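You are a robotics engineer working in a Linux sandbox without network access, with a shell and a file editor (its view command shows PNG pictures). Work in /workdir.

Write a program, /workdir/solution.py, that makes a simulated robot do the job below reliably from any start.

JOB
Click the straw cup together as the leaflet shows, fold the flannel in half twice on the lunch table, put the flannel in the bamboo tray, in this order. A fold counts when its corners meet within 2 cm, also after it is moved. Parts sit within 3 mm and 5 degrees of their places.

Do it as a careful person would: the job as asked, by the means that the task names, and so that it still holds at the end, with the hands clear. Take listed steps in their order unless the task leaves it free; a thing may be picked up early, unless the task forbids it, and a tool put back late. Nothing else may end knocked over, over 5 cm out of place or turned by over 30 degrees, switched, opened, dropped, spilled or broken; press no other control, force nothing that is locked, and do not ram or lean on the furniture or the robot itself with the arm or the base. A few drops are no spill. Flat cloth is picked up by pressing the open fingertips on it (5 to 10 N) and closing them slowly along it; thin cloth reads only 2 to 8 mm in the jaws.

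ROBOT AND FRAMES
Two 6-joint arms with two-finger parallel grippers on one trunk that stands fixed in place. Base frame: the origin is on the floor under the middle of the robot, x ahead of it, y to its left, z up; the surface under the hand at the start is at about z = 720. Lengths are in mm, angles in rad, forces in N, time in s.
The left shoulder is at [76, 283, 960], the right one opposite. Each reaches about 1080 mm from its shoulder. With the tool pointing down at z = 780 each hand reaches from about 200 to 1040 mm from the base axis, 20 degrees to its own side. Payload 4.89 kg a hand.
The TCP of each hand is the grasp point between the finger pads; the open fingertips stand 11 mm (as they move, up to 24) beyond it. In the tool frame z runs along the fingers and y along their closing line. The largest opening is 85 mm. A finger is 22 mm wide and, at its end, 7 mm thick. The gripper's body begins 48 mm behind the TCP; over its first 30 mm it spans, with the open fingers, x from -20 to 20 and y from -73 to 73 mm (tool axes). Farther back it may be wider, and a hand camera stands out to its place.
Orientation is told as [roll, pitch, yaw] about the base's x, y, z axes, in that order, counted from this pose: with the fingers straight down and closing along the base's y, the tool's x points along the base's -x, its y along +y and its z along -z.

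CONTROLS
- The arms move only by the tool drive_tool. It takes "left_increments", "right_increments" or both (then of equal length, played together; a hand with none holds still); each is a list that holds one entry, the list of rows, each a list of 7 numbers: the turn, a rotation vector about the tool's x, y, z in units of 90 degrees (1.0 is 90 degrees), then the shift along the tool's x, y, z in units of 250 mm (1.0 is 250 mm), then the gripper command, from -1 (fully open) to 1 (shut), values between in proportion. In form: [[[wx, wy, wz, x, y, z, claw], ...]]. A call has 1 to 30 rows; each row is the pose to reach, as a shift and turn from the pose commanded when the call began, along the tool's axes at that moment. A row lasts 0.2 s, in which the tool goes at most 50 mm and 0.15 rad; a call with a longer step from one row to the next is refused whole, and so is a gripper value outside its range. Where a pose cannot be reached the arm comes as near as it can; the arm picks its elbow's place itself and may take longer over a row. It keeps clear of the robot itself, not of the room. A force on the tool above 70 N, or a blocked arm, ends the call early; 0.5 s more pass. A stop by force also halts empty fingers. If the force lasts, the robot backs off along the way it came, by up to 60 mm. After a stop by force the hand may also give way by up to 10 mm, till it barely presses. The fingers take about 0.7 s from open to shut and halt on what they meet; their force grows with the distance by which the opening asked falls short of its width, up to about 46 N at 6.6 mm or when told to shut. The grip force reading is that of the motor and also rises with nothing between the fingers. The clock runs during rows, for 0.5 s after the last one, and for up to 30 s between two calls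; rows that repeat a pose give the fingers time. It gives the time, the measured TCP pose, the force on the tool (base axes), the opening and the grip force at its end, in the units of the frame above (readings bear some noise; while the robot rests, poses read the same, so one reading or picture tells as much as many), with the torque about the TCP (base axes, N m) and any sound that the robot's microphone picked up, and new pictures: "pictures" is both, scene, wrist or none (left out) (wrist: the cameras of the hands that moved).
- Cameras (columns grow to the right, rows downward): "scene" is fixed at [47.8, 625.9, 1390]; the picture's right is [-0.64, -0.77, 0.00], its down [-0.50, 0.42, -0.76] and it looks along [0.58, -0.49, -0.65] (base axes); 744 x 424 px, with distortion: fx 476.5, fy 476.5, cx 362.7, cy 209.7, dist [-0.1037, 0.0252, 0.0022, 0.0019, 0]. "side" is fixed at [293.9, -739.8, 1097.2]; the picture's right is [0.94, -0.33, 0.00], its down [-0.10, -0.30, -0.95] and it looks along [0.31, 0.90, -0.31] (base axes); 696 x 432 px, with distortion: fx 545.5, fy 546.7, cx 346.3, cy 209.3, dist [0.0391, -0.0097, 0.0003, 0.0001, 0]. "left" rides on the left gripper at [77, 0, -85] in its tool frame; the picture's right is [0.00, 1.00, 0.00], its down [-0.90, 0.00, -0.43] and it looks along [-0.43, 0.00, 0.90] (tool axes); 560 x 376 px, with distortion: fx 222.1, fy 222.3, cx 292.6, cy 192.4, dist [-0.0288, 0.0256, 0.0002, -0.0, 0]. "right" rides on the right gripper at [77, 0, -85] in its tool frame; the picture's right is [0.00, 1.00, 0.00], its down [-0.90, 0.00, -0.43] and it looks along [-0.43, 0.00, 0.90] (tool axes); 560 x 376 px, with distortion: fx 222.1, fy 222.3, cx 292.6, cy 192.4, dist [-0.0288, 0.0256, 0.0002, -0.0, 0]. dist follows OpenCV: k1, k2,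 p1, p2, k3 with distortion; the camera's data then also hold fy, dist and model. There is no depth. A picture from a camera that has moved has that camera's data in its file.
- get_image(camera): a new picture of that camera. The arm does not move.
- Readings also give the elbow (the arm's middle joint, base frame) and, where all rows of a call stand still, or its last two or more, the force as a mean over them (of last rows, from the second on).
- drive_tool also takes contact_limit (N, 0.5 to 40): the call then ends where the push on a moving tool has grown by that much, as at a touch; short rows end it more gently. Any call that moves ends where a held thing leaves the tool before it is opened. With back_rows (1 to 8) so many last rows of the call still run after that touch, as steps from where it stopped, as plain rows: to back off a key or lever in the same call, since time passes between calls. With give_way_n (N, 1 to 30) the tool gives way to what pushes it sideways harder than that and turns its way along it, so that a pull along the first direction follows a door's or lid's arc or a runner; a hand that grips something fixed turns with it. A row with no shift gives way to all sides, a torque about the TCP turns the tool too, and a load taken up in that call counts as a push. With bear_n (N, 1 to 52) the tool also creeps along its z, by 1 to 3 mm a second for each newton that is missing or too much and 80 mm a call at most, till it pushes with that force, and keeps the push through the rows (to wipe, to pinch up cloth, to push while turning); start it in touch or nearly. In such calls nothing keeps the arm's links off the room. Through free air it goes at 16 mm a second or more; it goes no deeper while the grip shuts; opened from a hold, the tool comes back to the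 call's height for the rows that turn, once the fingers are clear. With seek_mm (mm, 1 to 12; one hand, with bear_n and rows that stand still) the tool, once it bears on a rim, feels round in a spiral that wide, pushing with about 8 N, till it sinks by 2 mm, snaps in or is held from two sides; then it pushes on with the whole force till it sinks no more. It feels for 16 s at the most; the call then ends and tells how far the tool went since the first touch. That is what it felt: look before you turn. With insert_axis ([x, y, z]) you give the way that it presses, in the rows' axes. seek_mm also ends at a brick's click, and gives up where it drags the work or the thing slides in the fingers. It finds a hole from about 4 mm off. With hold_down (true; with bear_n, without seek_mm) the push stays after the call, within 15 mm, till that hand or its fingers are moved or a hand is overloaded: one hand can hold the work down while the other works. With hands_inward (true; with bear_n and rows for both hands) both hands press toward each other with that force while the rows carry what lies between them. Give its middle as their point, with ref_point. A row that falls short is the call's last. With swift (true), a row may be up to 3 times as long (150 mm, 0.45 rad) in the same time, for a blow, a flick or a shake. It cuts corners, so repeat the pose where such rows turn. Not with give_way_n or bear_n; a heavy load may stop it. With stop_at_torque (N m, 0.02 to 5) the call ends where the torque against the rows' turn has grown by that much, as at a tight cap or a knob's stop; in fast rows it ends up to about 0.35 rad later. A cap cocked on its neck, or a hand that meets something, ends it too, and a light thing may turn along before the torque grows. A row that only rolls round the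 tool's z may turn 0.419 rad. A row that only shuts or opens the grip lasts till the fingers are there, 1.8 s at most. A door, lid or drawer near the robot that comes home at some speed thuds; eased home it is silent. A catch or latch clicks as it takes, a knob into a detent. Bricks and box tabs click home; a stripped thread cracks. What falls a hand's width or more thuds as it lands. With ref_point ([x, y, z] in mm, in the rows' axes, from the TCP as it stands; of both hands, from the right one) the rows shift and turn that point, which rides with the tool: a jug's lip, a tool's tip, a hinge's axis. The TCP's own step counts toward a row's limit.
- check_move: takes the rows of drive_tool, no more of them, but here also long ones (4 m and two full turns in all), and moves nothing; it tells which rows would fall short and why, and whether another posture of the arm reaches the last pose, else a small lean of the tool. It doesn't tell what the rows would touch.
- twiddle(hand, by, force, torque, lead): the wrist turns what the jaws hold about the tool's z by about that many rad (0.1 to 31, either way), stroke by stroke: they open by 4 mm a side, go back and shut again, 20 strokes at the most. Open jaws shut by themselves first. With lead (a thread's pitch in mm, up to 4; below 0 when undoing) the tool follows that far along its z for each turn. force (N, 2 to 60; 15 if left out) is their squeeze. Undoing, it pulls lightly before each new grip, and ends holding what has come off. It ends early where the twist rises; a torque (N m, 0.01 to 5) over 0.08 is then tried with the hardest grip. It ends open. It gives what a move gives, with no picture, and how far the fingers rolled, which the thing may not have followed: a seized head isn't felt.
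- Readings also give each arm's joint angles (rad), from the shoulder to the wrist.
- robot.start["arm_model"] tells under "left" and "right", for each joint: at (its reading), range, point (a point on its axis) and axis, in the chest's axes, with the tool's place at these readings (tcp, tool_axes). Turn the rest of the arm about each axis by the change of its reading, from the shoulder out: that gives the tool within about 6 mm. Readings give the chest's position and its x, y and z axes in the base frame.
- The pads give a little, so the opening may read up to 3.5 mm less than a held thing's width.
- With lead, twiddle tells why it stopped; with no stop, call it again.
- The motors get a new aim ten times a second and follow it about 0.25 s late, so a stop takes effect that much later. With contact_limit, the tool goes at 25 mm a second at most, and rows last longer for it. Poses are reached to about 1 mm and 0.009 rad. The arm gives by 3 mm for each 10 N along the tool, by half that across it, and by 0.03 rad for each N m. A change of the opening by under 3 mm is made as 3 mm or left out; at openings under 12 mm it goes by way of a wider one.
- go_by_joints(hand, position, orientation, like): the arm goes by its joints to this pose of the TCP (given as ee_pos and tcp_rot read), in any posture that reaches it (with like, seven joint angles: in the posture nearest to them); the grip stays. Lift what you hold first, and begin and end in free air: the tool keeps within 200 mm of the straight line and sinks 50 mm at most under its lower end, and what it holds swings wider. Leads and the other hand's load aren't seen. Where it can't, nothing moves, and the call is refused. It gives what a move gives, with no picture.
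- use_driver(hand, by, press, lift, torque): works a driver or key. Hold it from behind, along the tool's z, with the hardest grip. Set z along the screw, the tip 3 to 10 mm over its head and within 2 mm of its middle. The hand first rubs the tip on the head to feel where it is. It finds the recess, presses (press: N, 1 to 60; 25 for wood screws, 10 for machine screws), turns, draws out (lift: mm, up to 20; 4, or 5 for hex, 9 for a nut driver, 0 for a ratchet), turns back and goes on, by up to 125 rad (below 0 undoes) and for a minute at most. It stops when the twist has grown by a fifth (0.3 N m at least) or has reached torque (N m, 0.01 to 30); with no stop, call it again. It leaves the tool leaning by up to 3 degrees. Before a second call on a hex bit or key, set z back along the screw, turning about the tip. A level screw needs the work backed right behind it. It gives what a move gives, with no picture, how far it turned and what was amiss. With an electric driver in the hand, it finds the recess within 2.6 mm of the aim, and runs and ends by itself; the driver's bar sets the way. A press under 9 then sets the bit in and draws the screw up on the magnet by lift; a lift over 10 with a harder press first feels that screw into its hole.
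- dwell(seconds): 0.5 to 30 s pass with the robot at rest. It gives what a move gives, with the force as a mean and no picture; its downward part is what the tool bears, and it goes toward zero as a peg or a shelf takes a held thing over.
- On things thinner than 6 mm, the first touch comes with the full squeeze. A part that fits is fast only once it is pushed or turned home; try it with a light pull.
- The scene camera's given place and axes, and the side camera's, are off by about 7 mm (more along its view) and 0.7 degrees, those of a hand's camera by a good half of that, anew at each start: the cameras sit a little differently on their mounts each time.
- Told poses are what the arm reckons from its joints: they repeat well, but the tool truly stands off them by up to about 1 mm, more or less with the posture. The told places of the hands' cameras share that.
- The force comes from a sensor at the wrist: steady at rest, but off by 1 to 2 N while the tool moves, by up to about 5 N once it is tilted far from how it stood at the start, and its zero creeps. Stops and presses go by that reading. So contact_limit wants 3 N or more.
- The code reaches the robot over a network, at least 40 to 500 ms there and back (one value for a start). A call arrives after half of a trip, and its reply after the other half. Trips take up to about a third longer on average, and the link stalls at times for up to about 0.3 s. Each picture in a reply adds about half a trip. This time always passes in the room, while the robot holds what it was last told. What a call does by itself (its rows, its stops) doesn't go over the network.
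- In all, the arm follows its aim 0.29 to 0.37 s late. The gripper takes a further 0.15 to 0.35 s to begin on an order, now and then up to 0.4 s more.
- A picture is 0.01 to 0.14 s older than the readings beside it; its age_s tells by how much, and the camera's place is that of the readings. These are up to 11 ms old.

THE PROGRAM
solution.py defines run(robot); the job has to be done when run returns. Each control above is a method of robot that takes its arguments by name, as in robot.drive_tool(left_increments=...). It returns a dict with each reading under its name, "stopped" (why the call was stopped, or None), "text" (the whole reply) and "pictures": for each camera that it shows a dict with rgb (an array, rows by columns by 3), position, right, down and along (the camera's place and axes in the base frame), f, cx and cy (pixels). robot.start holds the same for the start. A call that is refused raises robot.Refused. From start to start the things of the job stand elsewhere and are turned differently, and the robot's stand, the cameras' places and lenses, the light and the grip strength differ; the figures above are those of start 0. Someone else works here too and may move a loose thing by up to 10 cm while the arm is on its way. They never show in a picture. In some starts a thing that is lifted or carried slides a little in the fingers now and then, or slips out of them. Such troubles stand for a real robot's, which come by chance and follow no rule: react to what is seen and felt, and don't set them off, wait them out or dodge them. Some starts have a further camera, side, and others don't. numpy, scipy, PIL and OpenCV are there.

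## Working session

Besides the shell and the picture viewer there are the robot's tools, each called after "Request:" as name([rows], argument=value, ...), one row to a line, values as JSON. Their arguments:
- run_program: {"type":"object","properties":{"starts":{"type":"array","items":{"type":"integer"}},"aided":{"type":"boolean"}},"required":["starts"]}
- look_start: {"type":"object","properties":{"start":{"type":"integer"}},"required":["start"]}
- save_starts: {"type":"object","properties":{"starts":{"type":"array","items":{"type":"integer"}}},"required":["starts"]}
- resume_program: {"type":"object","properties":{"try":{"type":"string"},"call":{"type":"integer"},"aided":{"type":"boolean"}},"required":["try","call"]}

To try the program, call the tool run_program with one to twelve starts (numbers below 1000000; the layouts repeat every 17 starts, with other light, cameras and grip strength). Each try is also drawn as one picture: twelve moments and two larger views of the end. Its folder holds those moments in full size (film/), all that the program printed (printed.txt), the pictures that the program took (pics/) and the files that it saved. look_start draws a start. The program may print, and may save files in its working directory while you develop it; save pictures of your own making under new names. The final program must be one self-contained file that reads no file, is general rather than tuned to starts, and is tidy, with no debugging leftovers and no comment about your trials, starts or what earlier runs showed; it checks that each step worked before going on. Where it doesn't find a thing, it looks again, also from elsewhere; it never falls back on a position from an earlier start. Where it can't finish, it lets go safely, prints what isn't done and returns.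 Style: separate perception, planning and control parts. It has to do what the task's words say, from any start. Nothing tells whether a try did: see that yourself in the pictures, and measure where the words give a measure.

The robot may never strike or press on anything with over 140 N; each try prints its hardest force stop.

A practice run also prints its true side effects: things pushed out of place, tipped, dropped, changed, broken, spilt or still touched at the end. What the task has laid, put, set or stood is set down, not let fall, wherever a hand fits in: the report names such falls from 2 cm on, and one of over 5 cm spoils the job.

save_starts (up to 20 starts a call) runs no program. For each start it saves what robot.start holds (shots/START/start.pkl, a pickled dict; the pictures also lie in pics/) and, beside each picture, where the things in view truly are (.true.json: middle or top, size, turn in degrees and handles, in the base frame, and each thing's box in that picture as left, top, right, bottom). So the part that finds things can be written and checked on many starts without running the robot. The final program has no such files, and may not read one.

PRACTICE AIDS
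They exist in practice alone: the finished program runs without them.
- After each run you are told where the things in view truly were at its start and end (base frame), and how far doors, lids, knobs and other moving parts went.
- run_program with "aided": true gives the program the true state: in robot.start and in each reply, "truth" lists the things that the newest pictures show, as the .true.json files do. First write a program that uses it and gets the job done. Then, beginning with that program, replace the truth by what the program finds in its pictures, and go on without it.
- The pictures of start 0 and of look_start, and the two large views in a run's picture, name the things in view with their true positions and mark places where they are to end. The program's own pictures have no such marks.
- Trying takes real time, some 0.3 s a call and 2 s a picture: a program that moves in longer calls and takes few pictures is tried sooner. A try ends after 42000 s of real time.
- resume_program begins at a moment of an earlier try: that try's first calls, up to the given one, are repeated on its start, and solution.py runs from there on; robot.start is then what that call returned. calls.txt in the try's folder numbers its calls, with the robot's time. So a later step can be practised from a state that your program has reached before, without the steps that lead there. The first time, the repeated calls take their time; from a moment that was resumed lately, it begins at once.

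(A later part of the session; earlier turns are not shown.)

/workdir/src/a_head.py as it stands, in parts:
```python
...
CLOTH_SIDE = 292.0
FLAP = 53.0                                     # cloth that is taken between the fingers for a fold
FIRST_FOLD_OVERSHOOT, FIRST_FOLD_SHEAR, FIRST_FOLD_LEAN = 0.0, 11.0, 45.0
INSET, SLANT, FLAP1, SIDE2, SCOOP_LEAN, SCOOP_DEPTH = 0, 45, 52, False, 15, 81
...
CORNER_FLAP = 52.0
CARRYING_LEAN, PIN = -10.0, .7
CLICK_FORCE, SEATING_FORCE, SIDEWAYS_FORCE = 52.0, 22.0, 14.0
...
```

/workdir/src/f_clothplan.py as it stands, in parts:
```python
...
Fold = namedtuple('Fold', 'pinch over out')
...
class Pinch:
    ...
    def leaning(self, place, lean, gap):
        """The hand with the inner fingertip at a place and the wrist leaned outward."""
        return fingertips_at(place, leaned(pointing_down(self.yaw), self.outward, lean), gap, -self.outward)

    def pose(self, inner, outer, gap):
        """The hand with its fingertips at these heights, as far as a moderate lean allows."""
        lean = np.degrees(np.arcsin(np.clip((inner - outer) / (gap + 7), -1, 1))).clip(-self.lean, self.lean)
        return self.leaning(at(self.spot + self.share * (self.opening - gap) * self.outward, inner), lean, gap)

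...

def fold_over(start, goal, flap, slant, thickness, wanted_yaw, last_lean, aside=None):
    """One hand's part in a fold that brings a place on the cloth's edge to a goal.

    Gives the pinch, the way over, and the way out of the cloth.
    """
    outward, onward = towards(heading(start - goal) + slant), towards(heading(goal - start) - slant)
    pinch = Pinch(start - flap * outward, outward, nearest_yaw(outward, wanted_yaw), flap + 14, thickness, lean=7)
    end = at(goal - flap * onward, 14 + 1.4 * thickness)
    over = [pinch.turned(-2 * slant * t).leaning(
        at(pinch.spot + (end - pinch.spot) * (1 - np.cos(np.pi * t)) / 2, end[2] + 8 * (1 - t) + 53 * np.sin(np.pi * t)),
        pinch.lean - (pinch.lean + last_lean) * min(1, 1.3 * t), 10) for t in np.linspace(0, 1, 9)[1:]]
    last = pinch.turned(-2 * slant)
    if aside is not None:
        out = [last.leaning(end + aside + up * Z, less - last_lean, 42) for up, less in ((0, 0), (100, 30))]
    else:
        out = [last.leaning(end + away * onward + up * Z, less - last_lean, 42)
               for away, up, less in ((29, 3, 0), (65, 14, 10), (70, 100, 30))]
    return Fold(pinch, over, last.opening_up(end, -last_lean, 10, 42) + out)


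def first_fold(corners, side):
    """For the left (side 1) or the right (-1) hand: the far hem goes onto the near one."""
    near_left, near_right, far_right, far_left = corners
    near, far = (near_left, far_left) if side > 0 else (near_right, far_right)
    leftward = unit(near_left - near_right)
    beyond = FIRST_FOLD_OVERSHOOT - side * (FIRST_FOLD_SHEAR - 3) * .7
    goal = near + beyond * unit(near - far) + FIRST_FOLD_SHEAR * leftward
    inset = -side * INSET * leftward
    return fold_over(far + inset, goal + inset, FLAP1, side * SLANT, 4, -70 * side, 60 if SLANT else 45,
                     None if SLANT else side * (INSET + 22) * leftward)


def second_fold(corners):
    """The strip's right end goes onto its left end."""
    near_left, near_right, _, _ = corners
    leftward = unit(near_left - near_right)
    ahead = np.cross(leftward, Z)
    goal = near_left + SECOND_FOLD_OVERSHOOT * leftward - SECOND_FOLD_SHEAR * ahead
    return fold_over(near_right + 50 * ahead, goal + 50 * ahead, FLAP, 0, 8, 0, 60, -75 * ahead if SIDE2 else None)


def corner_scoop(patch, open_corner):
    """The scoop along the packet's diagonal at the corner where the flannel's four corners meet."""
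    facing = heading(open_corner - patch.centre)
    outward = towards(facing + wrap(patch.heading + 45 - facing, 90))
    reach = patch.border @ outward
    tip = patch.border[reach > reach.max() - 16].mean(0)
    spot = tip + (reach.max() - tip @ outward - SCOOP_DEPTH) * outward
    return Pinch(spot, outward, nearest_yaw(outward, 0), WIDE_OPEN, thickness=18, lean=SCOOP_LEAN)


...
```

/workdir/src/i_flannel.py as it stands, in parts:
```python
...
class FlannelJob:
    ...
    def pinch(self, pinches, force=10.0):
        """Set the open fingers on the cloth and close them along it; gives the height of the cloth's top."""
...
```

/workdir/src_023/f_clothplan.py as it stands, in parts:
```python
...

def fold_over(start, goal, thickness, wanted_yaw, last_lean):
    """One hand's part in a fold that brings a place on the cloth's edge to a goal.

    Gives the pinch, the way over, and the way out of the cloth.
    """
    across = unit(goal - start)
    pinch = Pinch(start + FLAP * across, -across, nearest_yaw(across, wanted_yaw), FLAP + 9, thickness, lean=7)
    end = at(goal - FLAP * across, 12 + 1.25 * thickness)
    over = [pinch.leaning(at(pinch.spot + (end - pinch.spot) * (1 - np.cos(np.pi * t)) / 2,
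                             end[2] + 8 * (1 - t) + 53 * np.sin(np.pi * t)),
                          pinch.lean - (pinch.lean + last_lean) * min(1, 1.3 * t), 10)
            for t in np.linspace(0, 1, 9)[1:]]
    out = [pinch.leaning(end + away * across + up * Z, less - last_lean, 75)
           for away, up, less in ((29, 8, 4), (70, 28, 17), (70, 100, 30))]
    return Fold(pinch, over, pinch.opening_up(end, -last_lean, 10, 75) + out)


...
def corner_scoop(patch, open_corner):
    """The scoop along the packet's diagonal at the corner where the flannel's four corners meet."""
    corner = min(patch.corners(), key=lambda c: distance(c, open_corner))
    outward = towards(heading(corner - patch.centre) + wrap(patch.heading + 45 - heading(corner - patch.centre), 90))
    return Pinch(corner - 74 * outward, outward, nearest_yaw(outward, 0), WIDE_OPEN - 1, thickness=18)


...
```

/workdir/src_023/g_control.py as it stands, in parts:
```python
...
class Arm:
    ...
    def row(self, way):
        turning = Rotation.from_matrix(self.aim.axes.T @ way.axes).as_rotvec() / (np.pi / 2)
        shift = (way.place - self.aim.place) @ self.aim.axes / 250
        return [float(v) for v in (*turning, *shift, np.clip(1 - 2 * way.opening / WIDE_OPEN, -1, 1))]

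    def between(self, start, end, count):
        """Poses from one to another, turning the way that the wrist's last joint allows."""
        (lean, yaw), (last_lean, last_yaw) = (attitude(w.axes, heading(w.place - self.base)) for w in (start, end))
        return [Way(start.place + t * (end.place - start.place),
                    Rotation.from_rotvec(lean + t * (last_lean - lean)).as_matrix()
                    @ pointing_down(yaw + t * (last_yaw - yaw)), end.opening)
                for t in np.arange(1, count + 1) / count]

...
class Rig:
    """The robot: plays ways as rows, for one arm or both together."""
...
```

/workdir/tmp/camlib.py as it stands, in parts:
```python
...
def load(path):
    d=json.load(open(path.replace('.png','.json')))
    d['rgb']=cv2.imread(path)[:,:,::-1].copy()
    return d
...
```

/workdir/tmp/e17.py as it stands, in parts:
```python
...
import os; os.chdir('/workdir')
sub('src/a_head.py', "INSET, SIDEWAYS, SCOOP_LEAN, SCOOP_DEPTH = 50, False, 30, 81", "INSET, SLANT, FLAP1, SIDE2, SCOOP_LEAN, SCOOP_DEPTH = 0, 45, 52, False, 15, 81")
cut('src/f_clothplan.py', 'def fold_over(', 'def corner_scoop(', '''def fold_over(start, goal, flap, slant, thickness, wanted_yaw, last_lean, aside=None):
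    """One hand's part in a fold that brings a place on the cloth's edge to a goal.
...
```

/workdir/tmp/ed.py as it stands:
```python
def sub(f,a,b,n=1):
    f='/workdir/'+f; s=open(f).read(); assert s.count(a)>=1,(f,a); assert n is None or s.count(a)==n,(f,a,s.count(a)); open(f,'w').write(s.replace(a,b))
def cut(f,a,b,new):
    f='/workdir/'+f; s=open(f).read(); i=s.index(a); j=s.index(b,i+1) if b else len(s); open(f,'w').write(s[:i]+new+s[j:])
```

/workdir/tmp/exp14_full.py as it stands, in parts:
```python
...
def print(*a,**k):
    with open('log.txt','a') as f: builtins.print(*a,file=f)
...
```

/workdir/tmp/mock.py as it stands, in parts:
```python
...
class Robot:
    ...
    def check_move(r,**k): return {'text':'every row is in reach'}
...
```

```bash
cd /workdir; ls runs | tail -26; grep -l "does not reach" runs/02[45]*/log.txt; for f in $(grep -l "does not reach" runs/02[45]*/log.txt); do echo $f; grep -B4 -m1 "does not reach" $f | cut -c1-420; done; cat tmp/fs2.py; cat src/e_plan.py | head -90
```

```text
023_start83
023_start84
024_start100
024_start101
024_start85
024_start86
024_start88
024_start90
024_start91
024_start93
024_start96
024_start97
024_start98
024_start99
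025_start102
025_start103
025_start104
025_start105
025_start107
025_start108
025_start113
025_start114
025_start115
025_start116
025_start117
025_start118
runs/025_start104/log.txt
runs/025_start115/log.txt
runs/025_start104/log.txt
   CLOTH held [[408.0, 176.0, 3.0], [406.0, -116.0, 4.0], [660.0, -92.0, 19.0], [658.0, 133.0, 15.0]] open 0.93 top 31.0 c [552.0, 26.0] max 368
   138.4 l n15 [485.1, 141.9, 91.5] > [485.4, 142.2, 92.3] y-104 l47 F[-0.5, -2.1, -2.8] g4.8/37.4 wrist  
   138.4 r n15 [478.7, -85.8, 91.5] > [479.3, -85.9, 92.5] y99 l47 F[1.1, 0.0, 2.0] g3.6/36.5 wrist  
   CLOTH half [[406.0, 176.0, 3.0], [408.0, -116.0, 4.0], [492.0, -78.0, 80.0], [502.0, 133.0, 77.0]] open 0.52 top 93.0 c [496.0, 30.0] max 292
!! fold_once: the right hand does not reach
runs/025_start115/log.txt
   CLOTH over [[460.0, 141.0, 3.0], [465.0, -152.0, 4.0], [467.0, -112.0, 29.0], [478.0, 137.0, 32.0]] open 0.52 top 36.0 c [531.0, -6.0] max 293
   144.2 l n7 [477.3, 131.8, 49.1] > [477.4, 131.9, 49.0] y-138 l60 F[-3.2, 0.0, 1.5] g42.4/0.0 wrist  
   144.2 r n7 [471.2, -119.3, 49.1] > [470.7, -119.8, 49.1] y131 l60 F[-0.2, -1.8, 0.7] g42.0/0.1 wrist  
   CLOTH opened [[460.0, 141.0, 3.0], [465.0, -152.0, 4.0], [460.0, -121.0, 34.0], [475.0, 137.0, 31.0]] open 0.52 top 38.0 c [531.0, -6.0] max 293
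!! fold_once: the left hand does not reach
import sys,glob,re,numpy as np
for d in sorted(glob.glob(f'/workdir/runs/{sys.argv[1]}_start*')):
    L=open(d+'/log.txt').read().split('\n'); out=[]; stage=None; prev=''; var=''
    for l in L:
        if l.startswith('VAR'): var=re.sub(r"[{}' ]|FIRST_FOLD_|CORNER_","",l[4:])
        m=re.match(r'>> (spread|fold_once|fold_again|put_in_tray)',l)
        if m: stage=m[1]; out.append('\n   '+stage[:6]+':'); first=True
        if not stage: continue
        if l.startswith('<< feel'): out.append('f'+'/'.join(f'{float(x):.0f}' for x in re.findall(r'-?\d+\.\d+',l)))
        if l.startswith('<< pinch'): out.append('g'+re.search(r' g([\d.]+)/',prev)[1])
        if l.startswith('!! ') and not l.startswith('!! pinch'): out.append('!!'+l.split(':')[-1][-22:])
        if re.match(r'   [\d.]+ [lr] n',l): prev=l
        if l.startswith('<< observe'): obs=l
        if l.startswith('   CLOTH seen'):
            C=np.array(eval(re.search(r'\[\[.*?\]\]',l)[0])); top=re.search(r'top ([\d.]+)',l)[1]; op=re.search(r'open ([\d.]+)',l)[1]
            sides=re.search(r'sides (\[.*?\]) rag (\d+)',obs); s=str([int(x) for x in eval(sides[1])]).replace(' ','')+'r'+sides[2]
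            if stage=='spread':
                c0=C.mean(0); idx=[int(np.argmax((C-c0)@d)) for d in ([1,1,0],[1,-1,0],[-1,-1,0],[-1,1,0])]
                if int(sys.argv[1])<23: idx=idx[::-1]
            else: C=C[idx]
            if stage=='spread': out.append(f'({op} t{top[:-2]}'+(f' {s}' if float(op)>.8 else '')+')')
            elif stage=='fold_once': out.append(f'g{C[3,0]-C[0,0]:.0f},{C[2,0]-C[1,0]:.0f} s{C[0,1]-C[3,1]:.0f},{C[1,1]-C[2,1]:.0f} t{top[:-2]} {s}')
            elif stage=='put_in_tray' and first and int(sys.argv[1])<24: first=False
            else:
                c=np.array(eval(re.search(r' c (\[.*?\])',l)[1])); n=C[:,:2].mean(0)-c; a=np.arctan2(n[1],n[0])-np.radians(135)
                D=(C[[0,1,2],:2]-C[3,:2])@np.array([[np.cos(a),-np.sin(a)],[np.sin(a),np.cos(a)]])*[-1,1]
                out.append(f"MAX {l.split('max ')[1]} {str(D.round().astype(int).tolist()).replace(' ','')} z{str(C[[3,0,1,2],2].astype(int).tolist()).replace(' ','')} t{top[:-2]} {s}")
    print(d.split('/')[-1],var,' '.join(out))
# ---------------------------------------------------------------------------
# Planning: where things are, and how the hand gets at them
# ---------------------------------------------------------------------------

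Way = namedtuple('Way', 'place axes opening', defaults=(None, None, None))


class Scene:
    """What is known of the table."""

    def __init__(self):
        self.edge = None        # x of the table's near edge
        self.board = None
        self.stand = None       # foot of the straw's stand
        self.handles = 0.0      # heading of the holder's handles
        self.bodies = {}        # by kind, wherever they were last seen
        self.in_cup = []        # kinds that have been fitted

    def may_hold_a_part(self, place):
        left_end = self.board.corners[:, 1].max() + 230 if self.board else 300
        return self.edge < place[0] < self.edge + 445 and -850 < place[1] < left_end

    def inset(self, points):
        """How far these points lie inside the board's outline."""
        local = (np.atleast_2d(points) - self.board.centre) @ turn(Z, self.board.heading)
        return (np.array(BOARD_SIDES) / 2 - np.abs(local[:, :2])).min(1)

    def level(self, points):
        """Height of the table or the board under these points."""
        return BOARD_THICKNESS * (self.inset(points) > -3)

    def sure_level(self, body):
        """Height of what a part stands on, or None near the board's edge."""
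        inset = self.inset(body.middle)[0]
        return BOARD_THICKNESS if inset > 18 else 0.0 if inset < -18 - body.kind.radius else None

    def move_board(self, board):
        if self.stand is not None:
            spin = turn(Z, wrap(board.heading - self.board.heading, 180))
            self.stand = at(board.centre + spin @ (self.stand - self.board.centre), 0)
        self.board = board

    def place_cup(self, place):
        for kind in [HOLDER] + self.in_cup:
            self.bodies[kind] = Body(kind, at(place, kind.seat), Z)

    def board_edge(self):
        corners = self.board.corners
        return np.vstack([np.linspace(a, b, 70) for a, b in zip(corners, np.roll(corners, -1, 0))])

    def obstacles(self, *without):
        points = [body.surface() for kind, body in self.bodies.items() if kind not in without]
        if HOLDER in self.bodies and HOLDER not in without:
            points += [handle_points(self.bodies[HOLDER], self.handles + a) for a in (-7, 0, 7)]
        if self.stand is not None:
            points.append([self.stand + 10 * towards(a) + STAND_TOP * Z for a in range(0, 360, 30)])
        return np.vstack(points)

    @property
    def cup(self):
        return self.bodies[HOLDER].foot

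    @property
    def cup_face(self):
        """The part by which the cup is best known from above."""
        return next((kind for kind in (LID, LINER) if kind in self.in_cup), HOLDER)

    @property
    def cup_top(self):
        return max([HANDLE_TOP] + [kind.seat + kind.height for kind in self.in_cup])

    @property
    def free_spot(self):
        """A place beside the board that is free once the holder has left it."""
        return np.array([self.edge + 210, self.board.corners[:, 1].max() + 100, 0])

    @property
    def cloth_line(self):
        """y of the middle of the free strip between the board and the tray."""
        return self.board.corners[:, 1].max() + 185


def attitude(axes, azimuth):
    """Tool axes as a lean (rotation vector) and a yaw within half a turn of the azimuth."""
    lean = unit(np.cross(-Z, axes[:, 2])) * np.radians(angle_between(-Z, axes[:, 2]))
    upright = Rotation.from_rotvec(-lean).as_matrix() @ axes
    return lean, azimuth + wrap(heading(-upright[:, 0]) - azimuth)


def nearest_yaw(closing_line, wanted):
```

```bash
cd /workdir; sed -n 90,226p src/e_plan.py; cat tmp/reach.py | head -60; python3 - <<'E'
import pickle,glob
s=pickle.load(open(sorted(glob.glob('shots/*/start.pkl'))[0],'rb'))
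print(s['arm_model']['left'])
E
tail -5 runs/025_start104/calls.txt | cut -c1-600; grep -n "reach" runs/025_start104/log.txt runs/025_start115/log.txt | cut -c1-500
```

```text
def nearest_yaw(closing_line, wanted):
    """The yaw nearest to the wanted one at which the fingers close along a line."""
    return wanted + wrap(heading(closing_line) - 90 - wanted, 180)


def overreach(way, base):
    """How much too far from the arm's base a pose lies."""
    wrist = way.place - WRIST_LENGTH * way.axes[:, 2] - at(base, SHOULDER_LEVEL)
    return max(0.0, np.hypot(*wrist[:2]) - np.sqrt(max(WRIST_REACH ** 2 - wrist[2] ** 2, 0)))


def within_reach(way, base):
    return way._replace(place=way.place + overreach(way, base) * unit(base - at(way.place, 0)))


def camera_above(place, height, yaw):
    return Way(at(place, height) - pointing_down(yaw) @ CAMERA_PLACE, pointing_down(yaw), WIDE_OPEN)


def camera_on(place, height, base):
    """The pose that shows a place clear of the fingers, from as nearly above as the arm reaches."""
    eye = at(base + unit(at(place, 0) - base) * min(distance(place, base), 750), height)
    ray = at(place, 0) - eye
    axes = turn(np.cross(-Z, ray), angle_between(-Z, ray)) @ leaned(pointing_down(0), X, 8)
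    return Way(eye - axes @ CAMERA_PLACE, axes, WIDE_OPEN)


def clearance(scene, obstacles, place, axes, gap):
    """Room around the hand; room above the table or the board counts fourfold."""
    boxes = hand_boxes(gap)
    local = (obstacles - place) @ axes
    local = local[((local > boxes[:, 0].min(0) - 15) & (local < boxes[:, 1].max(0) + 15)).all(1)]
    outside = np.maximum(boxes[:, None, 0] - local, local - boxes[:, None, 1])
    around = np.linalg.norm(outside.clip(0), axis=2) + outside.max(2).clip(max=0)
    corners = place + box_corners(boxes).reshape(-1, 3) @ axes.T
    return min(around.min(initial=15), 4 * (corners[:, 2] - scene.level(corners)).min())


def passing_height(obstacles, start, end, below, radius=55):
    """Lowest level for the TCP between two places, for a hand or load that reaches so far below it."""
    way = at(end, 0) - at(start, 0)
    offsets = (obstacles - start) * [1, 1, 0]
    off = np.linalg.norm(offsets - np.outer((offsets @ way / max(way @ way, 1)).clip(0, 1), way), axis=1)
    needed = obstacles[:, 2] + np.select([off < radius + 10, off < 125], [below + 12, -35], -1e3)
    return max(needed.max(), below + 22)


def grasps_from_the_top(body):
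    kind = body.kind
    swing = turn(np.cross(Z, body.axis), body.tilt)
    place = body.point(kind.grip_at + finger_reach(kind.grip_width) + (2 if kind is BAND and body.tilt > 5 else 0))
    return [Way(place, swing @ pointing_down(yaw), kind.opening) for yaw in range(-180, 180, 5)]


def by_the_handle(place, yaw):
    """The pose for the handle that points along the yaw, with the holder's foot at a place under the camera."""
    lift = HOLDER.grip_at + finger_reach(HOLDER.grip_width)
    return Way(place + HANDLE_MIDDLE * towards(yaw) + lift * Z, pointing_down(yaw))


def grasps_from_the_side(scene, body):
    """Across a lying part, with the wrist leaned toward its top end."""
    kind = body.kind
    spot, top_end = body.point(kind.grip_at + 10), heading(body.axis)
    grasps = []
    for lean, flip, skew, play in product((22, 32), (180, 0), (0, -10, 10), (18, 11)):
        axes = leaned(pointing_down(top_end + flip + skew), towards(top_end + skew), lean)
        lowest = scene.level(spot)[0] + 2 + 11 * np.sin(np.radians(lean))
        depth = min(10, spot[2] - lowest) / np.cos(np.radians(lean))
        grasps.append(Way(spot + axes[:, 2] * (depth - finger_reach(kind.grip_width)), axes, kind.grip_width + play))
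    return grasps


def grasps_across(scene, body):
    """Straight down on a lying part, only to move it."""
    kind = body.kind
    width = 8 if kind is STRAW else kind.grip_width
    spots = [body.point(share * kind.height) for share in ((.2, .35, .5, .65) if kind is STRAW else (.5,))]
    return [Way(at(spot, max(scene.level(spot)[0] + 2, spot[2] - 10) + finger_reach(width)),
                pointing_down(heading(body.axis) + flip), width + play)
            for spot, flip, play in product(spots, (180, 0), (18, 11))]


def plan_grasp(scene, body, base, wanted_yaw):
    """The grasp with most room for the hand, on the way in too, that lies nearest to the wanted yaw."""
    kind, azimuth = body.kind, heading(body.foot - base)
    obstacles = scene.obstacles(kind)
    if body.surface()[:, 2].min() < BOARD_THICKNESS / 2:
        obstacles = np.vstack([obstacles, scene.board_edge()])
    obstacles = obstacles[np.linalg.norm(obstacles - body.middle, axis=1) < 280]

    def room(grasp):
        return min(clearance(scene, obstacles, grasp.place - grasp.axes[:, 2] * back, grasp.axes, gap)
                   for back, gap in [(0, min(kind.grip_width, grasp.opening - 11))]
                   + [(back, grasp.opening) for back in (0, 25, 50, 100)])

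    def merit(grasp):
        askew = abs(grasp.axes[:, 1] @ body.axis)
        return (min(room(grasp), 5 if body.lying else 12) - 15 * askew - .3 * overreach(grasp, base)
                - .004 * abs(attitude(grasp.axes, azimuth)[1] - wanted_yaw))

    def best(grasps):
        return max((g for g in grasps if abs(attitude(g.axes, azimuth)[1] - azimuth) < 160), key=merit)

    if kind is HOLDER:
        return best(by_the_handle(body.foot, scene.handles + flip)._replace(opening=kind.opening) for flip in (0, 180))
    if not body.lying:
        return best(grasps_from_the_top(body))
    direct, across = best(grasps_from_the_side(scene, body)), best(grasps_across(scene, body))
    return across if room(direct) < min(1, room(across) - 2) else direct


def fitting_attitudes(scene, held, base):
    """Tool axes that hold the part upright over the cup, the best first."""
    cup, kind = scene.cup, held.kind
    azimuth, obstacles = heading(cup - base), scene.obstacles(kind)
    axis = pointing_down(0) @ held.axis
    upright = turn(np.cross(axis, Z), angle_between(axis, Z)) @ pointing_down(0)

    def merit(axes):
        place = at(cup, kind.seat) - axes @ held.foot
        room = min(clearance(scene, obstacles, place, axes, gap) for gap in (kind.grip_width, kind.opening))
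        wrist_inward = -axes[:, 2] @ towards(azimuth + 180)
        return min(room, 12) - 6 * abs(wrist_inward) - .02 * abs(attitude(axes, azimuth)[1] - azimuth)

    options = [turn(Z, yaw) @ upright for yaw in range(0, 360, 15)]
    return sorted((a for a in options if abs(attitude(a, azimuth)[1] - azimuth) < 150), key=merit, reverse=True)


def assembly_spot(scene):
    """A free place near the table's edge, to the right of the board, where the cup is out of the way."""
    obstacles = scene.obstacles(HOLDER)
    right_end = scene.board.corners[:, 1].min()
    spots = [np.array([scene.edge + ahead, right_end - aside, 0]) for ahead in (100, 85) for aside in (60, 90, 120, 30)]
    return max(spots, key=lambda spot: min(np.linalg.norm((obstacles - spot)[:, :2], axis=1).min(), 105))




def run(robot):
    rig = Rig(robot)
    for edge in (295, 350, 445):
        for line in (-95, 105):
            C = np.array([[edge + 70, line + 148, 0], [edge + 70, line - 148, 0], [edge + 366, line - 148, 0], [edge + 366, line + 148, 0.]])
            for lean in (60, 45):
                globals()['FIRST_FOLD_LEAN'] = lean
                rows = {}
                for arm, side in ((rig.left, 1), (rig.right, -1)):
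                    f = first_fold(C, side); start = arm.aim; R = []
                    first = f.pinch.pose(100, 100, 60)._replace(opening=60)
                    ways = arm.between(start, first, 4) + f.over + f.out[-5:]
                    rows[arm.side + '_increments'] = [[arm.row(w._replace(opening=60)) for w in ways]]
                print(edge, line, lean, robot.check_move(**rows)['text'][:330].replace('\n', ' '))
{'at': [-0.11956, 0.27908, 0.0, 1.70519, 1.98584, 1.5701, -0.11886], 'range': [[-2.96706, 2.96706], [-1.65806, 1.95477], [0.0, 0.0], [0.03491, 2.86234], [-1.15192, 4.76475], [-2.96706, 2.96706], [-3.05433, 3.05433]], 'point': [[60.0, 420.0, 0.0], [76.5, 283.0, 0.0], [76.5, 283.0, 0.0], [177.1, 427.0, 408.5], [533.5, 469.8, 251.0], [548.7, 343.7, 251.0], [648.1, 355.6, 151.1]], 'axis': [[0.0, 0.0, -1.0], [-0.1193, 0.9929, 0.0], [0.0, 0.0, 0.0], [-0.1193, 0.9929, 0.0], [0.1193, -0.9929, 0.0], [0.9929, 0.1193, 0.0014], [-0.0015, 0.0006, 1.0]], 'slides': [False, False, False, False, False, False, False], 'tcp': [648.3, 355.5, 9.1], 'tool_axes': [[-1.0, -0.0008, -0.0015], [-0.0008, 1.0, -0.0006], [0.0015, -0.0006, -1.0]]}
56 133.4 s drive_tool
57 134.4 s drive_tool
58 138.4 s drive_tool
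59 139.9 s drive_tool
60 140.9 s drive_tool
runs/025_start104/log.txt:5:>> reach_for holder
runs/025_start104/log.txt:16:<< reach_for  (holder mid [620.3, -54.9, 23.0] ax [0.0, 0.0, 1.0] ERR [-2.7, 0.1, 0.0] tilt 0/0, Way([675.3, -56.3, 67.9] yaw -2 lean 0))
runs/025_start104/log.txt:114:!! fold_once: the right hand does not reach
runs/025_start104/log.txt:116:!! let_go: the left hand does not reach
runs/025_start115/log.txt:5:>> reach_for holder
runs/025_start115/log.txt:16:<< reach_for  (holder mid [603.1, -75.5, 23.0] ax [0.0, 0.0, 1.0] ERR [0.1, -3.5, 0.0] tilt 0/0, Way([608.9, -20.8, 67.9] yaw 84 lean 0))
runs/025_start115/log.txt:119:!! fold_once: the left hand does not reach
```

```bash
cd /workdir; cp -r src src_025; cat tmp/ed.py; cat > tmp/e18.py <<'E'
from ed import *
cut('src/a_head.py', "FLAP = 53.0", "CARRYING_LEAN", '''CORNER_FLAP, FIRST_FLAP, SECOND_FLAP, SCOOP_DEPTH = 52.0, 40.0, 53.0, 81.0    # cloth that is taken between the fingers
FIRST_FOLD_OVERSHOOT, FIRST_FOLD_SHEAR, FIRST_FOLD_LEAN = 3.0, 14.0, 40.0
SECOND_FOLD_OVERSHOOT, SECOND_FOLD_SHEAR, SECOND_FOLD_LEAN = 0.0, 3.0, 60.0
''')
sub('src/f_clothplan.py', "thickness, wanted_yaw, last_lean, aside=None):", "thickness, wanted_yaw, last_lean):")
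cut('src/f_clothplan.py', "    if aside is not None:", "    return Fold(pinch", '''    out = [last.leaning(end + away * onward + up * Z, -share * last_lean, 42)
           for away, up, share in ((.55 * flap, 3, 1), (1.1 * flap, 14, .8), (1.2 * flap, 100, .4))]
''')
cut('src/f_clothplan.py', "    inset = -side", "\n\ndef second_fold", '''    return fold_over(far, goal, FIRST_FLAP, side * 45, 4, -70 * side, FIRST_FOLD_LEAN)
''')
sub('src/f_clothplan.py', "FLAP, 0, 8, 0, 60, -75 * ahead if SIDE2 else None)", "SECOND_FLAP, 0, 8, 0, SECOND_FOLD_LEAN)")
sub('src/f_clothplan.py', ", thickness=18, lean=SCOOP_LEAN)", ", thickness=18)")
E
cd tmp && python3 e18.py; cd ..; cat > tmp/reach.py <<'E'


def run(robot):
    rig = Rig(robot)
    for edge in (293, 320, 348):
        for line in (-100, 20, 110):
            C = np.array([[edge + 70, line + 148, 0], [edge + 70, line - 148, 0], [edge + 366, line - 148, 0], [edge + 366, line + 148, 0.]])
            for lean in (50, 40, 30):
                globals()['FIRST_FOLD_LEAN'] = lean
                rows = {}
                for arm, side in ((rig.left, 1), (rig.right, -1)):
                    f = first_fold(C, side); start = arm.aim; R = []
                    first = f.pinch.pose(100, 100, 60)._replace(opening=60)
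                    ways = arm.between(start, first, 4) + f.over + f.out[-5:]
                    rows[arm.side + '_increments'] = [[arm.row(w._replace(opening=60)) for w in ways]]
                print(edge, line, lean, robot.check_move(**rows)['text'][:250].replace('\n', ' '))
E
python3 tmp/build.py reach; grep -h "board\b\|cloth_line" runs/025_start104/log.txt | head -3; for d in runs/025*; do grep -m1 -h "CLOTH held" $d/log.txt | cut -c1-120; done
```

```text
def sub(f,a,b,n=1):
    f='/workdir/'+f; s=open(f).read(); assert s.count(a)>=1,(f,a); assert n is None or s.count(a)==n,(f,a,s.count(a)); open(f,'w').write(s.replace(a,b))
def cut(f,a,b,new):
    f='/workdir/'+f; s=open(f).read(); i=s.index(a); j=s.index(b,i+1) if b else len(s); open(f,'w').write(s[:i]+new+s[j:])
1942 lines
   CLOTH held [[455.0, 195.0, 3.0], [456.0, -99.0, 4.0], [713.0, -104.0, 20.0], [718.0, 173.0, 18.0]] open 0.91 top 37.0
   CLOTH held [[501.0, 191.0, 3.0], [502.0, -103.0, 4.0], [768.0, -91.0, 19.0], [772.0, 161.0, 32.0]] open 0.99 top 32.0
   CLOTH held [[408.0, 176.0, 3.0], [406.0, -116.0, 4.0], [660.0, -92.0, 19.0], [658.0, 133.0, 15.0]] open 0.93 top 31.0
   CLOTH held [[548.0, 147.0, 3.0], [553.0, -148.0, 4.0], [808.0, -146.0, 19.0], [824.0, 130.0, 12.0]] open 0.91 top 29.
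   CLOTH held [[541.0, 176.0, 3.0], [560.0, -114.0, 4.0], [815.0, -76.0, 18.0], [801.0, 151.0, 19.0]] open 0.95 top 33.0
   CLOTH held [[547.0, 188.0, 3.0], [561.0, -105.0, 4.0], [817.0, -97.0, 17.0], [809.0, 182.0, 15.0]] open 0.9 top 33.0 
   CLOTH held [[535.0, 96.0, 3.0], [550.0, -194.0, 4.0], [814.0, -171.0, 20.0], [805.0, 78.0, 31.0]] open 0.96 top 31.0 
   CLOTH held [[485.0, 224.0, 3.0], [497.0, -65.0, 4.0], [752.0, -38.0, 17.0], [745.0, 196.0, 19.0]] open 0.96 top 33.0 
   CLOTH held [[460.0, 141.0, 3.0], [465.0, -152.0, 4.0], [733.0, -132.0, 23.0], [726.0, 120.0, 32.0]] open 0.98 top 32.
   CLOTH held [[456.0, 123.0, 3.0], [457.0, -171.0, 4.0], [727.0, -170.0, 29.0], [716.0, 112.0, 40.0]] open 0.92 top 40.
   CLOTH held [[499.0, 193.0, 3.0], [498.0, -101.0, 4.0], [756.0, -105.0, 17.0], [760.0, 175.0, 24.0]] open 0.9 top 33.0
   CLOTH held [[548.0, 87.0, 3.0], [564.0, -203.0, 4.0], [818.0, -172.0, 17.0], [811.0, 59.0, 26.0]] open 0.94 top 31.0 
```

Request:
run_program(starts=[2])

```text
start 2: the program ran to its end; ended at 5 s after 27 calls; force stops 0; side effects: none; picture: runs/026_start2/film.png
truly, at the start (base frame, mm): two-handled cup holder middle [623.0, -55.0, 756.0], turned -2.0 degrees; white cup liner middle [590.0, -217.0, 773.0], turned -90.0 degrees; purple name band middle [587.0, -313.0, 735.0], turned -90.0 degrees; blue straw middle [595.0, -390.0, 790.0], turned -90.0 degrees; yellow cup lid middle [500.0, -220.0, 742.0], turned -90.0 degrees; pink mouthpiece middle [495.0, -305.0, 743.0], turned -90.0 degrees; green straw cover middle [500.0, -375.0, 762.0], turned -90.0 degrees; flannel middle [545.0, 143.0, 740.0], its own corners [[450.0, 157.0, 723.0], [532.0, 83.0, 723.0], [719.0, 177.0, 723.0], [507.0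, 241.0, 757.0]], 35% lying open; lunch table top [700.0, 50.0, 720.0], turned -180.0 degrees; cloth tray top [563.0, 322.0, 725.0], turned -93.0 degrees; straw cup leaflet middle [868.0, 147.0, 853.0], turned -104.0 degrees; bamboo tray middle [563.0, 322.0, 729.0], turned -93.0 degrees; cup parts board middle [545.0, -295.0, 742.0], turned -90.0 degrees
truly, at the end (base frame, mm): two-handled cup holder middle [623.0, -55.0, 756.0], turned -2.0 degrees; white cup liner middle [590.0, -217.0, 773.0], turned -90.0 degrees; purple name band middle [587.0, -313.0, 735.0], turned -90.0 degrees; blue straw middle [595.0, -390.0, 790.0], turned -90.0 degrees; yellow cup lid middle [500.0, -220.0, 742.0], turned -90.0 degrees; pink mouthpiece middle [495.0, -305.0, 743.0], turned -90.0 degrees; green straw cover middle [500.0, -375.0, 762.0], turned -90.0 degrees; flannel middle [545.0, 143.0, 740.0], its own corners [[450.0, 157.0, 723.0], [532.0, 83.0, 723.0], [719.0, 177.0, 723.0], [507.0, 241.0, 757.0]], 35% lying open; lunch table top [700.0, 50.0, 720.0], turned -180.0 degrees; cloth tray top [563.0, 322.0, 725.0], turned -93.0 degrees; straw cup leaflet middle [868.0, 147.0, 853.0], turned -104.0 degrees; bamboo tray middle [563.0, 322.0, 729.0], turned -93.0 degrees; cup parts board middle [545.0, -295.0, 742.0], turned -90.0 degrees
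 rad; another posture of the arm reaches the last pose)
320 -100 50 right hand would fall short: row 10, 11, 12, 13, 14, 15, 16, 17 (row 10: the arm would meet the robot's body; short by 7.0 mm and 0.035 rad; another posture of the arm reaches the last pose)
320 -100 40 right hand would fall short: row 11, 12, 13, 14, 15, 16, 17 (row 11: the arm would meet the robot's body; short by 12.0 mm and 0.07 rad; another posture of the arm reaches the last pose)
320 -100 30 right hand would fall short: row 16 (row 16: the arm would meet the robot's body; short by 20.0 mm and 0.087 rad; another posture of the arm reaches the last pose)
320 20 50 left hand would fall short: row 11, 12, 13, 14, 15, 16 (row 11: the arm would meet the robot's body; short by 10.0 mm and 0.07 rad; another posture of the arm reaches the last pose) right hand would fall short: row 12 (row 12: the arm would meet the 
320 20 40 every row is in reach
320 20 30 every row is in reach
320 110 50 left hand would fall short: row 10, 11, 12, 13, 14, 15, 16, 17 (row 10: the arm would meet the robot's body; short by 12.0 mm and 0.07 rad; another posture of the arm reaches the last pose) right hand would fall short: row 12 (row 12: the arm would m
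320 110 40 left hand would fall short: row 11, 12, 13, 14, 15, 16, 17 (row 11: the arm would meet the robot's body; short by 22.0 mm and 0.14 rad; another posture of the arm reaches the last pose)
320 110 30 every row is in reach
348 -100 50 right hand would fall short: row 11, 12, 13, 14, 15, 16, 17 (row 11: the arm would meet the robot's body; short by 25.0 mm and 0.157 rad; another posture of the arm reaches the last pose)
348 -100 40 right hand would fall short: row 16 (row 16: the arm would meet the robot's body; short by 20.0 mm and 0.157 rad; another posture of the arm reaches the last pose)
348 -100 30 every row is in reach
348 20 50 left hand would fall short: row 15 (row 15: the arm would meet the robot's body; short by 7.0 mm and 0.0 rad; another posture of the arm reaches the last pose)
348 20 40 every row is in reach
348 20 30 every row is in reach
348 110 50 left hand would fall short: row 11, 12, 13, 14, 15, 16, 17 (row 11: the arm would meet the robot's body; short by 31.0 mm and 0.209 rad; another posture of the arm reaches the last pose)
348 110 40 left hand would fall short: row 16 (row 16: the arm would meet the robot's body; short by 21.0 mm and 0.157 rad; another posture of the arm reaches the last pose)
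348 110 30 every row is in reach
```

```bash
cd /workdir; cut -c1-150 runs/026_start2/printed.txt | head -12; python3 - <<'E'
import glob,json
# board/tray/edge geometry by layout
import pickle
for d in sorted(glob.glob('shots/*'), key=lambda s:int(s.split('/')[-1]))[:17]:
    T={}
    for f in glob.glob(d+'/pics/*.true.json')+glob.glob(d+'/*.true.json'):
        J=json.load(open(f))
        for t in (J if isinstance(J,list) else J.get('things',[])): T[t['name']]=t
    g=lambda n: next((t for k,t in T.items() if n in k),None)
    tb,b,tr=g('lunch'),g('parts board'),g('bamboo')
    try: print(d, 'edge',tb['top'][0]-403,'board',b['centre'][:2],b['yaw'],'line',b['centre'][1]+115+185,'tray',tr['centre'][:2],tr['yaw'], 'leaflet', g('leaflet')['centre'][:2])
    except Exception as e: print(d,e,list(T))
E
```

```text
293 -100 50 left hand would fall short: row 12 (row 12: the arm would meet the robot's body; short by 18.0 mm and 0.157 rad; another posture of the ar
293 -100 40 right hand would fall short: row 11, 12, 13, 14, 15, 16, 17 (row 11: the arm would meet the robot's body; short by 34.0 mm and 0.209 rad; 
293 -100 30 right hand would fall short: row 11, 12, 13, 14, 15, 16, 17 (row 11: the arm would meet the robot's body; short by 10.0 mm and 0.07 rad; a
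293 20 50 left hand would fall short: row 11, 12, 13, 14, 15, 16, 17 (row 11: the arm would meet the robot's body; short by 24.0 mm and 0.157 rad; ano
293 20 40 left hand would fall short: row 12, 15, 16, 17 (row 12: the arm would meet the robot's body; short by 9.0 mm and 0.07 rad; another posture o
293 20 30 every row is in reach
293 110 50 left hand would fall short: row 10, 11, 12, 13, 14, 15, 16, 17 (row 10: the arm would meet the robot's body; short by 27.0 mm and 0.175 rad
293 110 40 left hand would fall short: row 10, 11, 12, 13, 14, 15, 16, 17 (row 10: the arm would meet the robot's body; short by 12.0 mm and 0.07 rad;
293 110 30 left hand would fall short: row 11, 12, 13, 14, 15, 16, 17 (row 11: the arm would meet the robot's body; short by 21.0 mm and 0.14 rad; ano
320 -100 50 right hand would fall short: row 10, 11, 12, 13, 14, 15, 16, 17 (row 10: the arm would meet the robot's body; short by 7.0 mm and 0.035 ra
320 -100 40 right hand would fall short: row 11, 12, 13, 14, 15, 16, 17 (row 11: the arm would meet the robot's body; short by 12.0 mm and 0.07 rad; a
320 -100 30 right hand would fall short: row 16 (row 16: the arm would meet the robot's body; short by 20.0 mm and 0.087 rad; another posture of the a
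shots/0 edge 347.0 board [598.0, -245.0] -93.0 line 55.0 tray [519.0, 421.0] -70.0 leaflet [914.0, 163.0]
shots/1 'NoneType' object is not subscriptable ['two-handled cup holder', 'white cup liner', 'purple name band', 'blue straw', 'yellow cup lid', 'pink mouthpiece', 'green straw cover', 'flannel', 'lunch table', 'cloth tray', 'bamboo tray', 'cup parts board']
shots/2 edge 297.0 board [545.0, -295.0] -90.0 line 5.0 tray [563.0, 322.0] -93.0 leaflet [868.0, 147.0]
shots/3 'NoneType' object is not subscriptable ['two-handled cup holder', 'white cup liner', 'purple name band', 'blue straw', 'yellow cup lid', 'pink mouthpiece', 'green straw cover', 'flannel', 'lunch table', 'cloth tray', 'cup parts board', 'bamboo tray']
shots/4 'NoneType' object is not subscriptable ['two-handled cup holder', 'white cup liner', 'purple name band', 'blue straw', 'yellow cup lid', 'pink mouthpiece', 'green straw cover', 'flannel', 'lunch table', 'cloth tray', 'cup parts board', 'bamboo tray']
shots/5 'NoneType' object is not subscriptable ['two-handled cup holder', 'white cup liner', 'purple name band', 'blue straw', 'yellow cup lid', 'pink mouthpiece', 'green straw cover', 'flannel', 'lunch table', 'cloth tray', 'bamboo tray', 'cup parts board']
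shots/6 'NoneType' object is not subscriptable ['two-handled cup holder', 'white cup liner', 'purple name band', 'blue straw', 'yellow cup lid', 'pink mouthpiece', 'green straw cover', 'flannel', 'lunch table', 'cloth tray', 'bamboo tray', 'cup parts board']
shots/7 'NoneType' object is not subscriptable ['two-handled cup holder', 'white cup liner', 'purple name band', 'blue straw', 'yellow cup lid', 'pink mouthpiece', 'green straw cover', 'flannel', 'lunch table', 'cloth tray', 'bamboo tray', 'cup parts board']
shots/8 'NoneType' object is not subscriptable ['two-handled cup holder', 'white cup liner', 'purple name band', 'blue straw', 'yellow cup lid', 'pink mouthpiece', 'green straw cover', 'flannel', 'lunch table', 'cloth tray', 'cup parts board', 'bamboo tray']
shots/9 edge 397.0 board [640.0, -394.0] -92.0 line -94.0 tray [546.0, 285.0] -93.0 leaflet [978.0, 37.0]
shots/10 'NoneType' object is not subscriptable ['two-handled cup holder', 'white cup liner', 'purple name band', 'blue straw', 'yellow cup lid', 'pink mouthpiece', 'green straw cover', 'flannel', 'lunch table', 'cloth tray', 'cup parts board', 'bamboo tray']
shots/11 'NoneType' object is not subscriptable ['two-handled cup holder', 'white cup liner', 'purple name band', 'blue straw', 'yellow cup lid', 'pink mouthpiece', 'green straw cover', 'flannel', 'lunch table', 'cloth tray', 'bamboo tray', 'cup parts board']
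shots/12 edge 397.0 board [645.0, -195.0] -90.0 line 105.0 tray [576.0, 444.0] -111.0 leaflet [982.0, 232.0]
shots/13 edge 347.0 board [595.0, -295.0] -90.0 line 5.0 tray [535.0, 386.0] -96.0 leaflet [922.0, -15.0]
shots/14 'NoneType' object is not subscriptable ['two-handled cup holder', 'white cup liner', 'purple name band', 'blue straw', 'yellow cup lid', 'pink mouthpiece', 'green straw cover', 'flannel', 'lunch table', 'cloth tray', 'cup parts board', 'bamboo tray']
shots/15 edge 397.0 board [645.0, -245.0] -90.0 line 55.0 tray [599.0, 415.0] -111.0 leaflet [974.0, 219.0]
shots/16 'NoneType' object is not subscriptable ['two-handled cup holder', 'white cup liner', 'purple name band', 'blue straw', 'yellow cup lid', 'pink mouthpiece', 'green straw cover', 'flannel', 'lunch table', 'cloth tray', 'bamboo tray']
```

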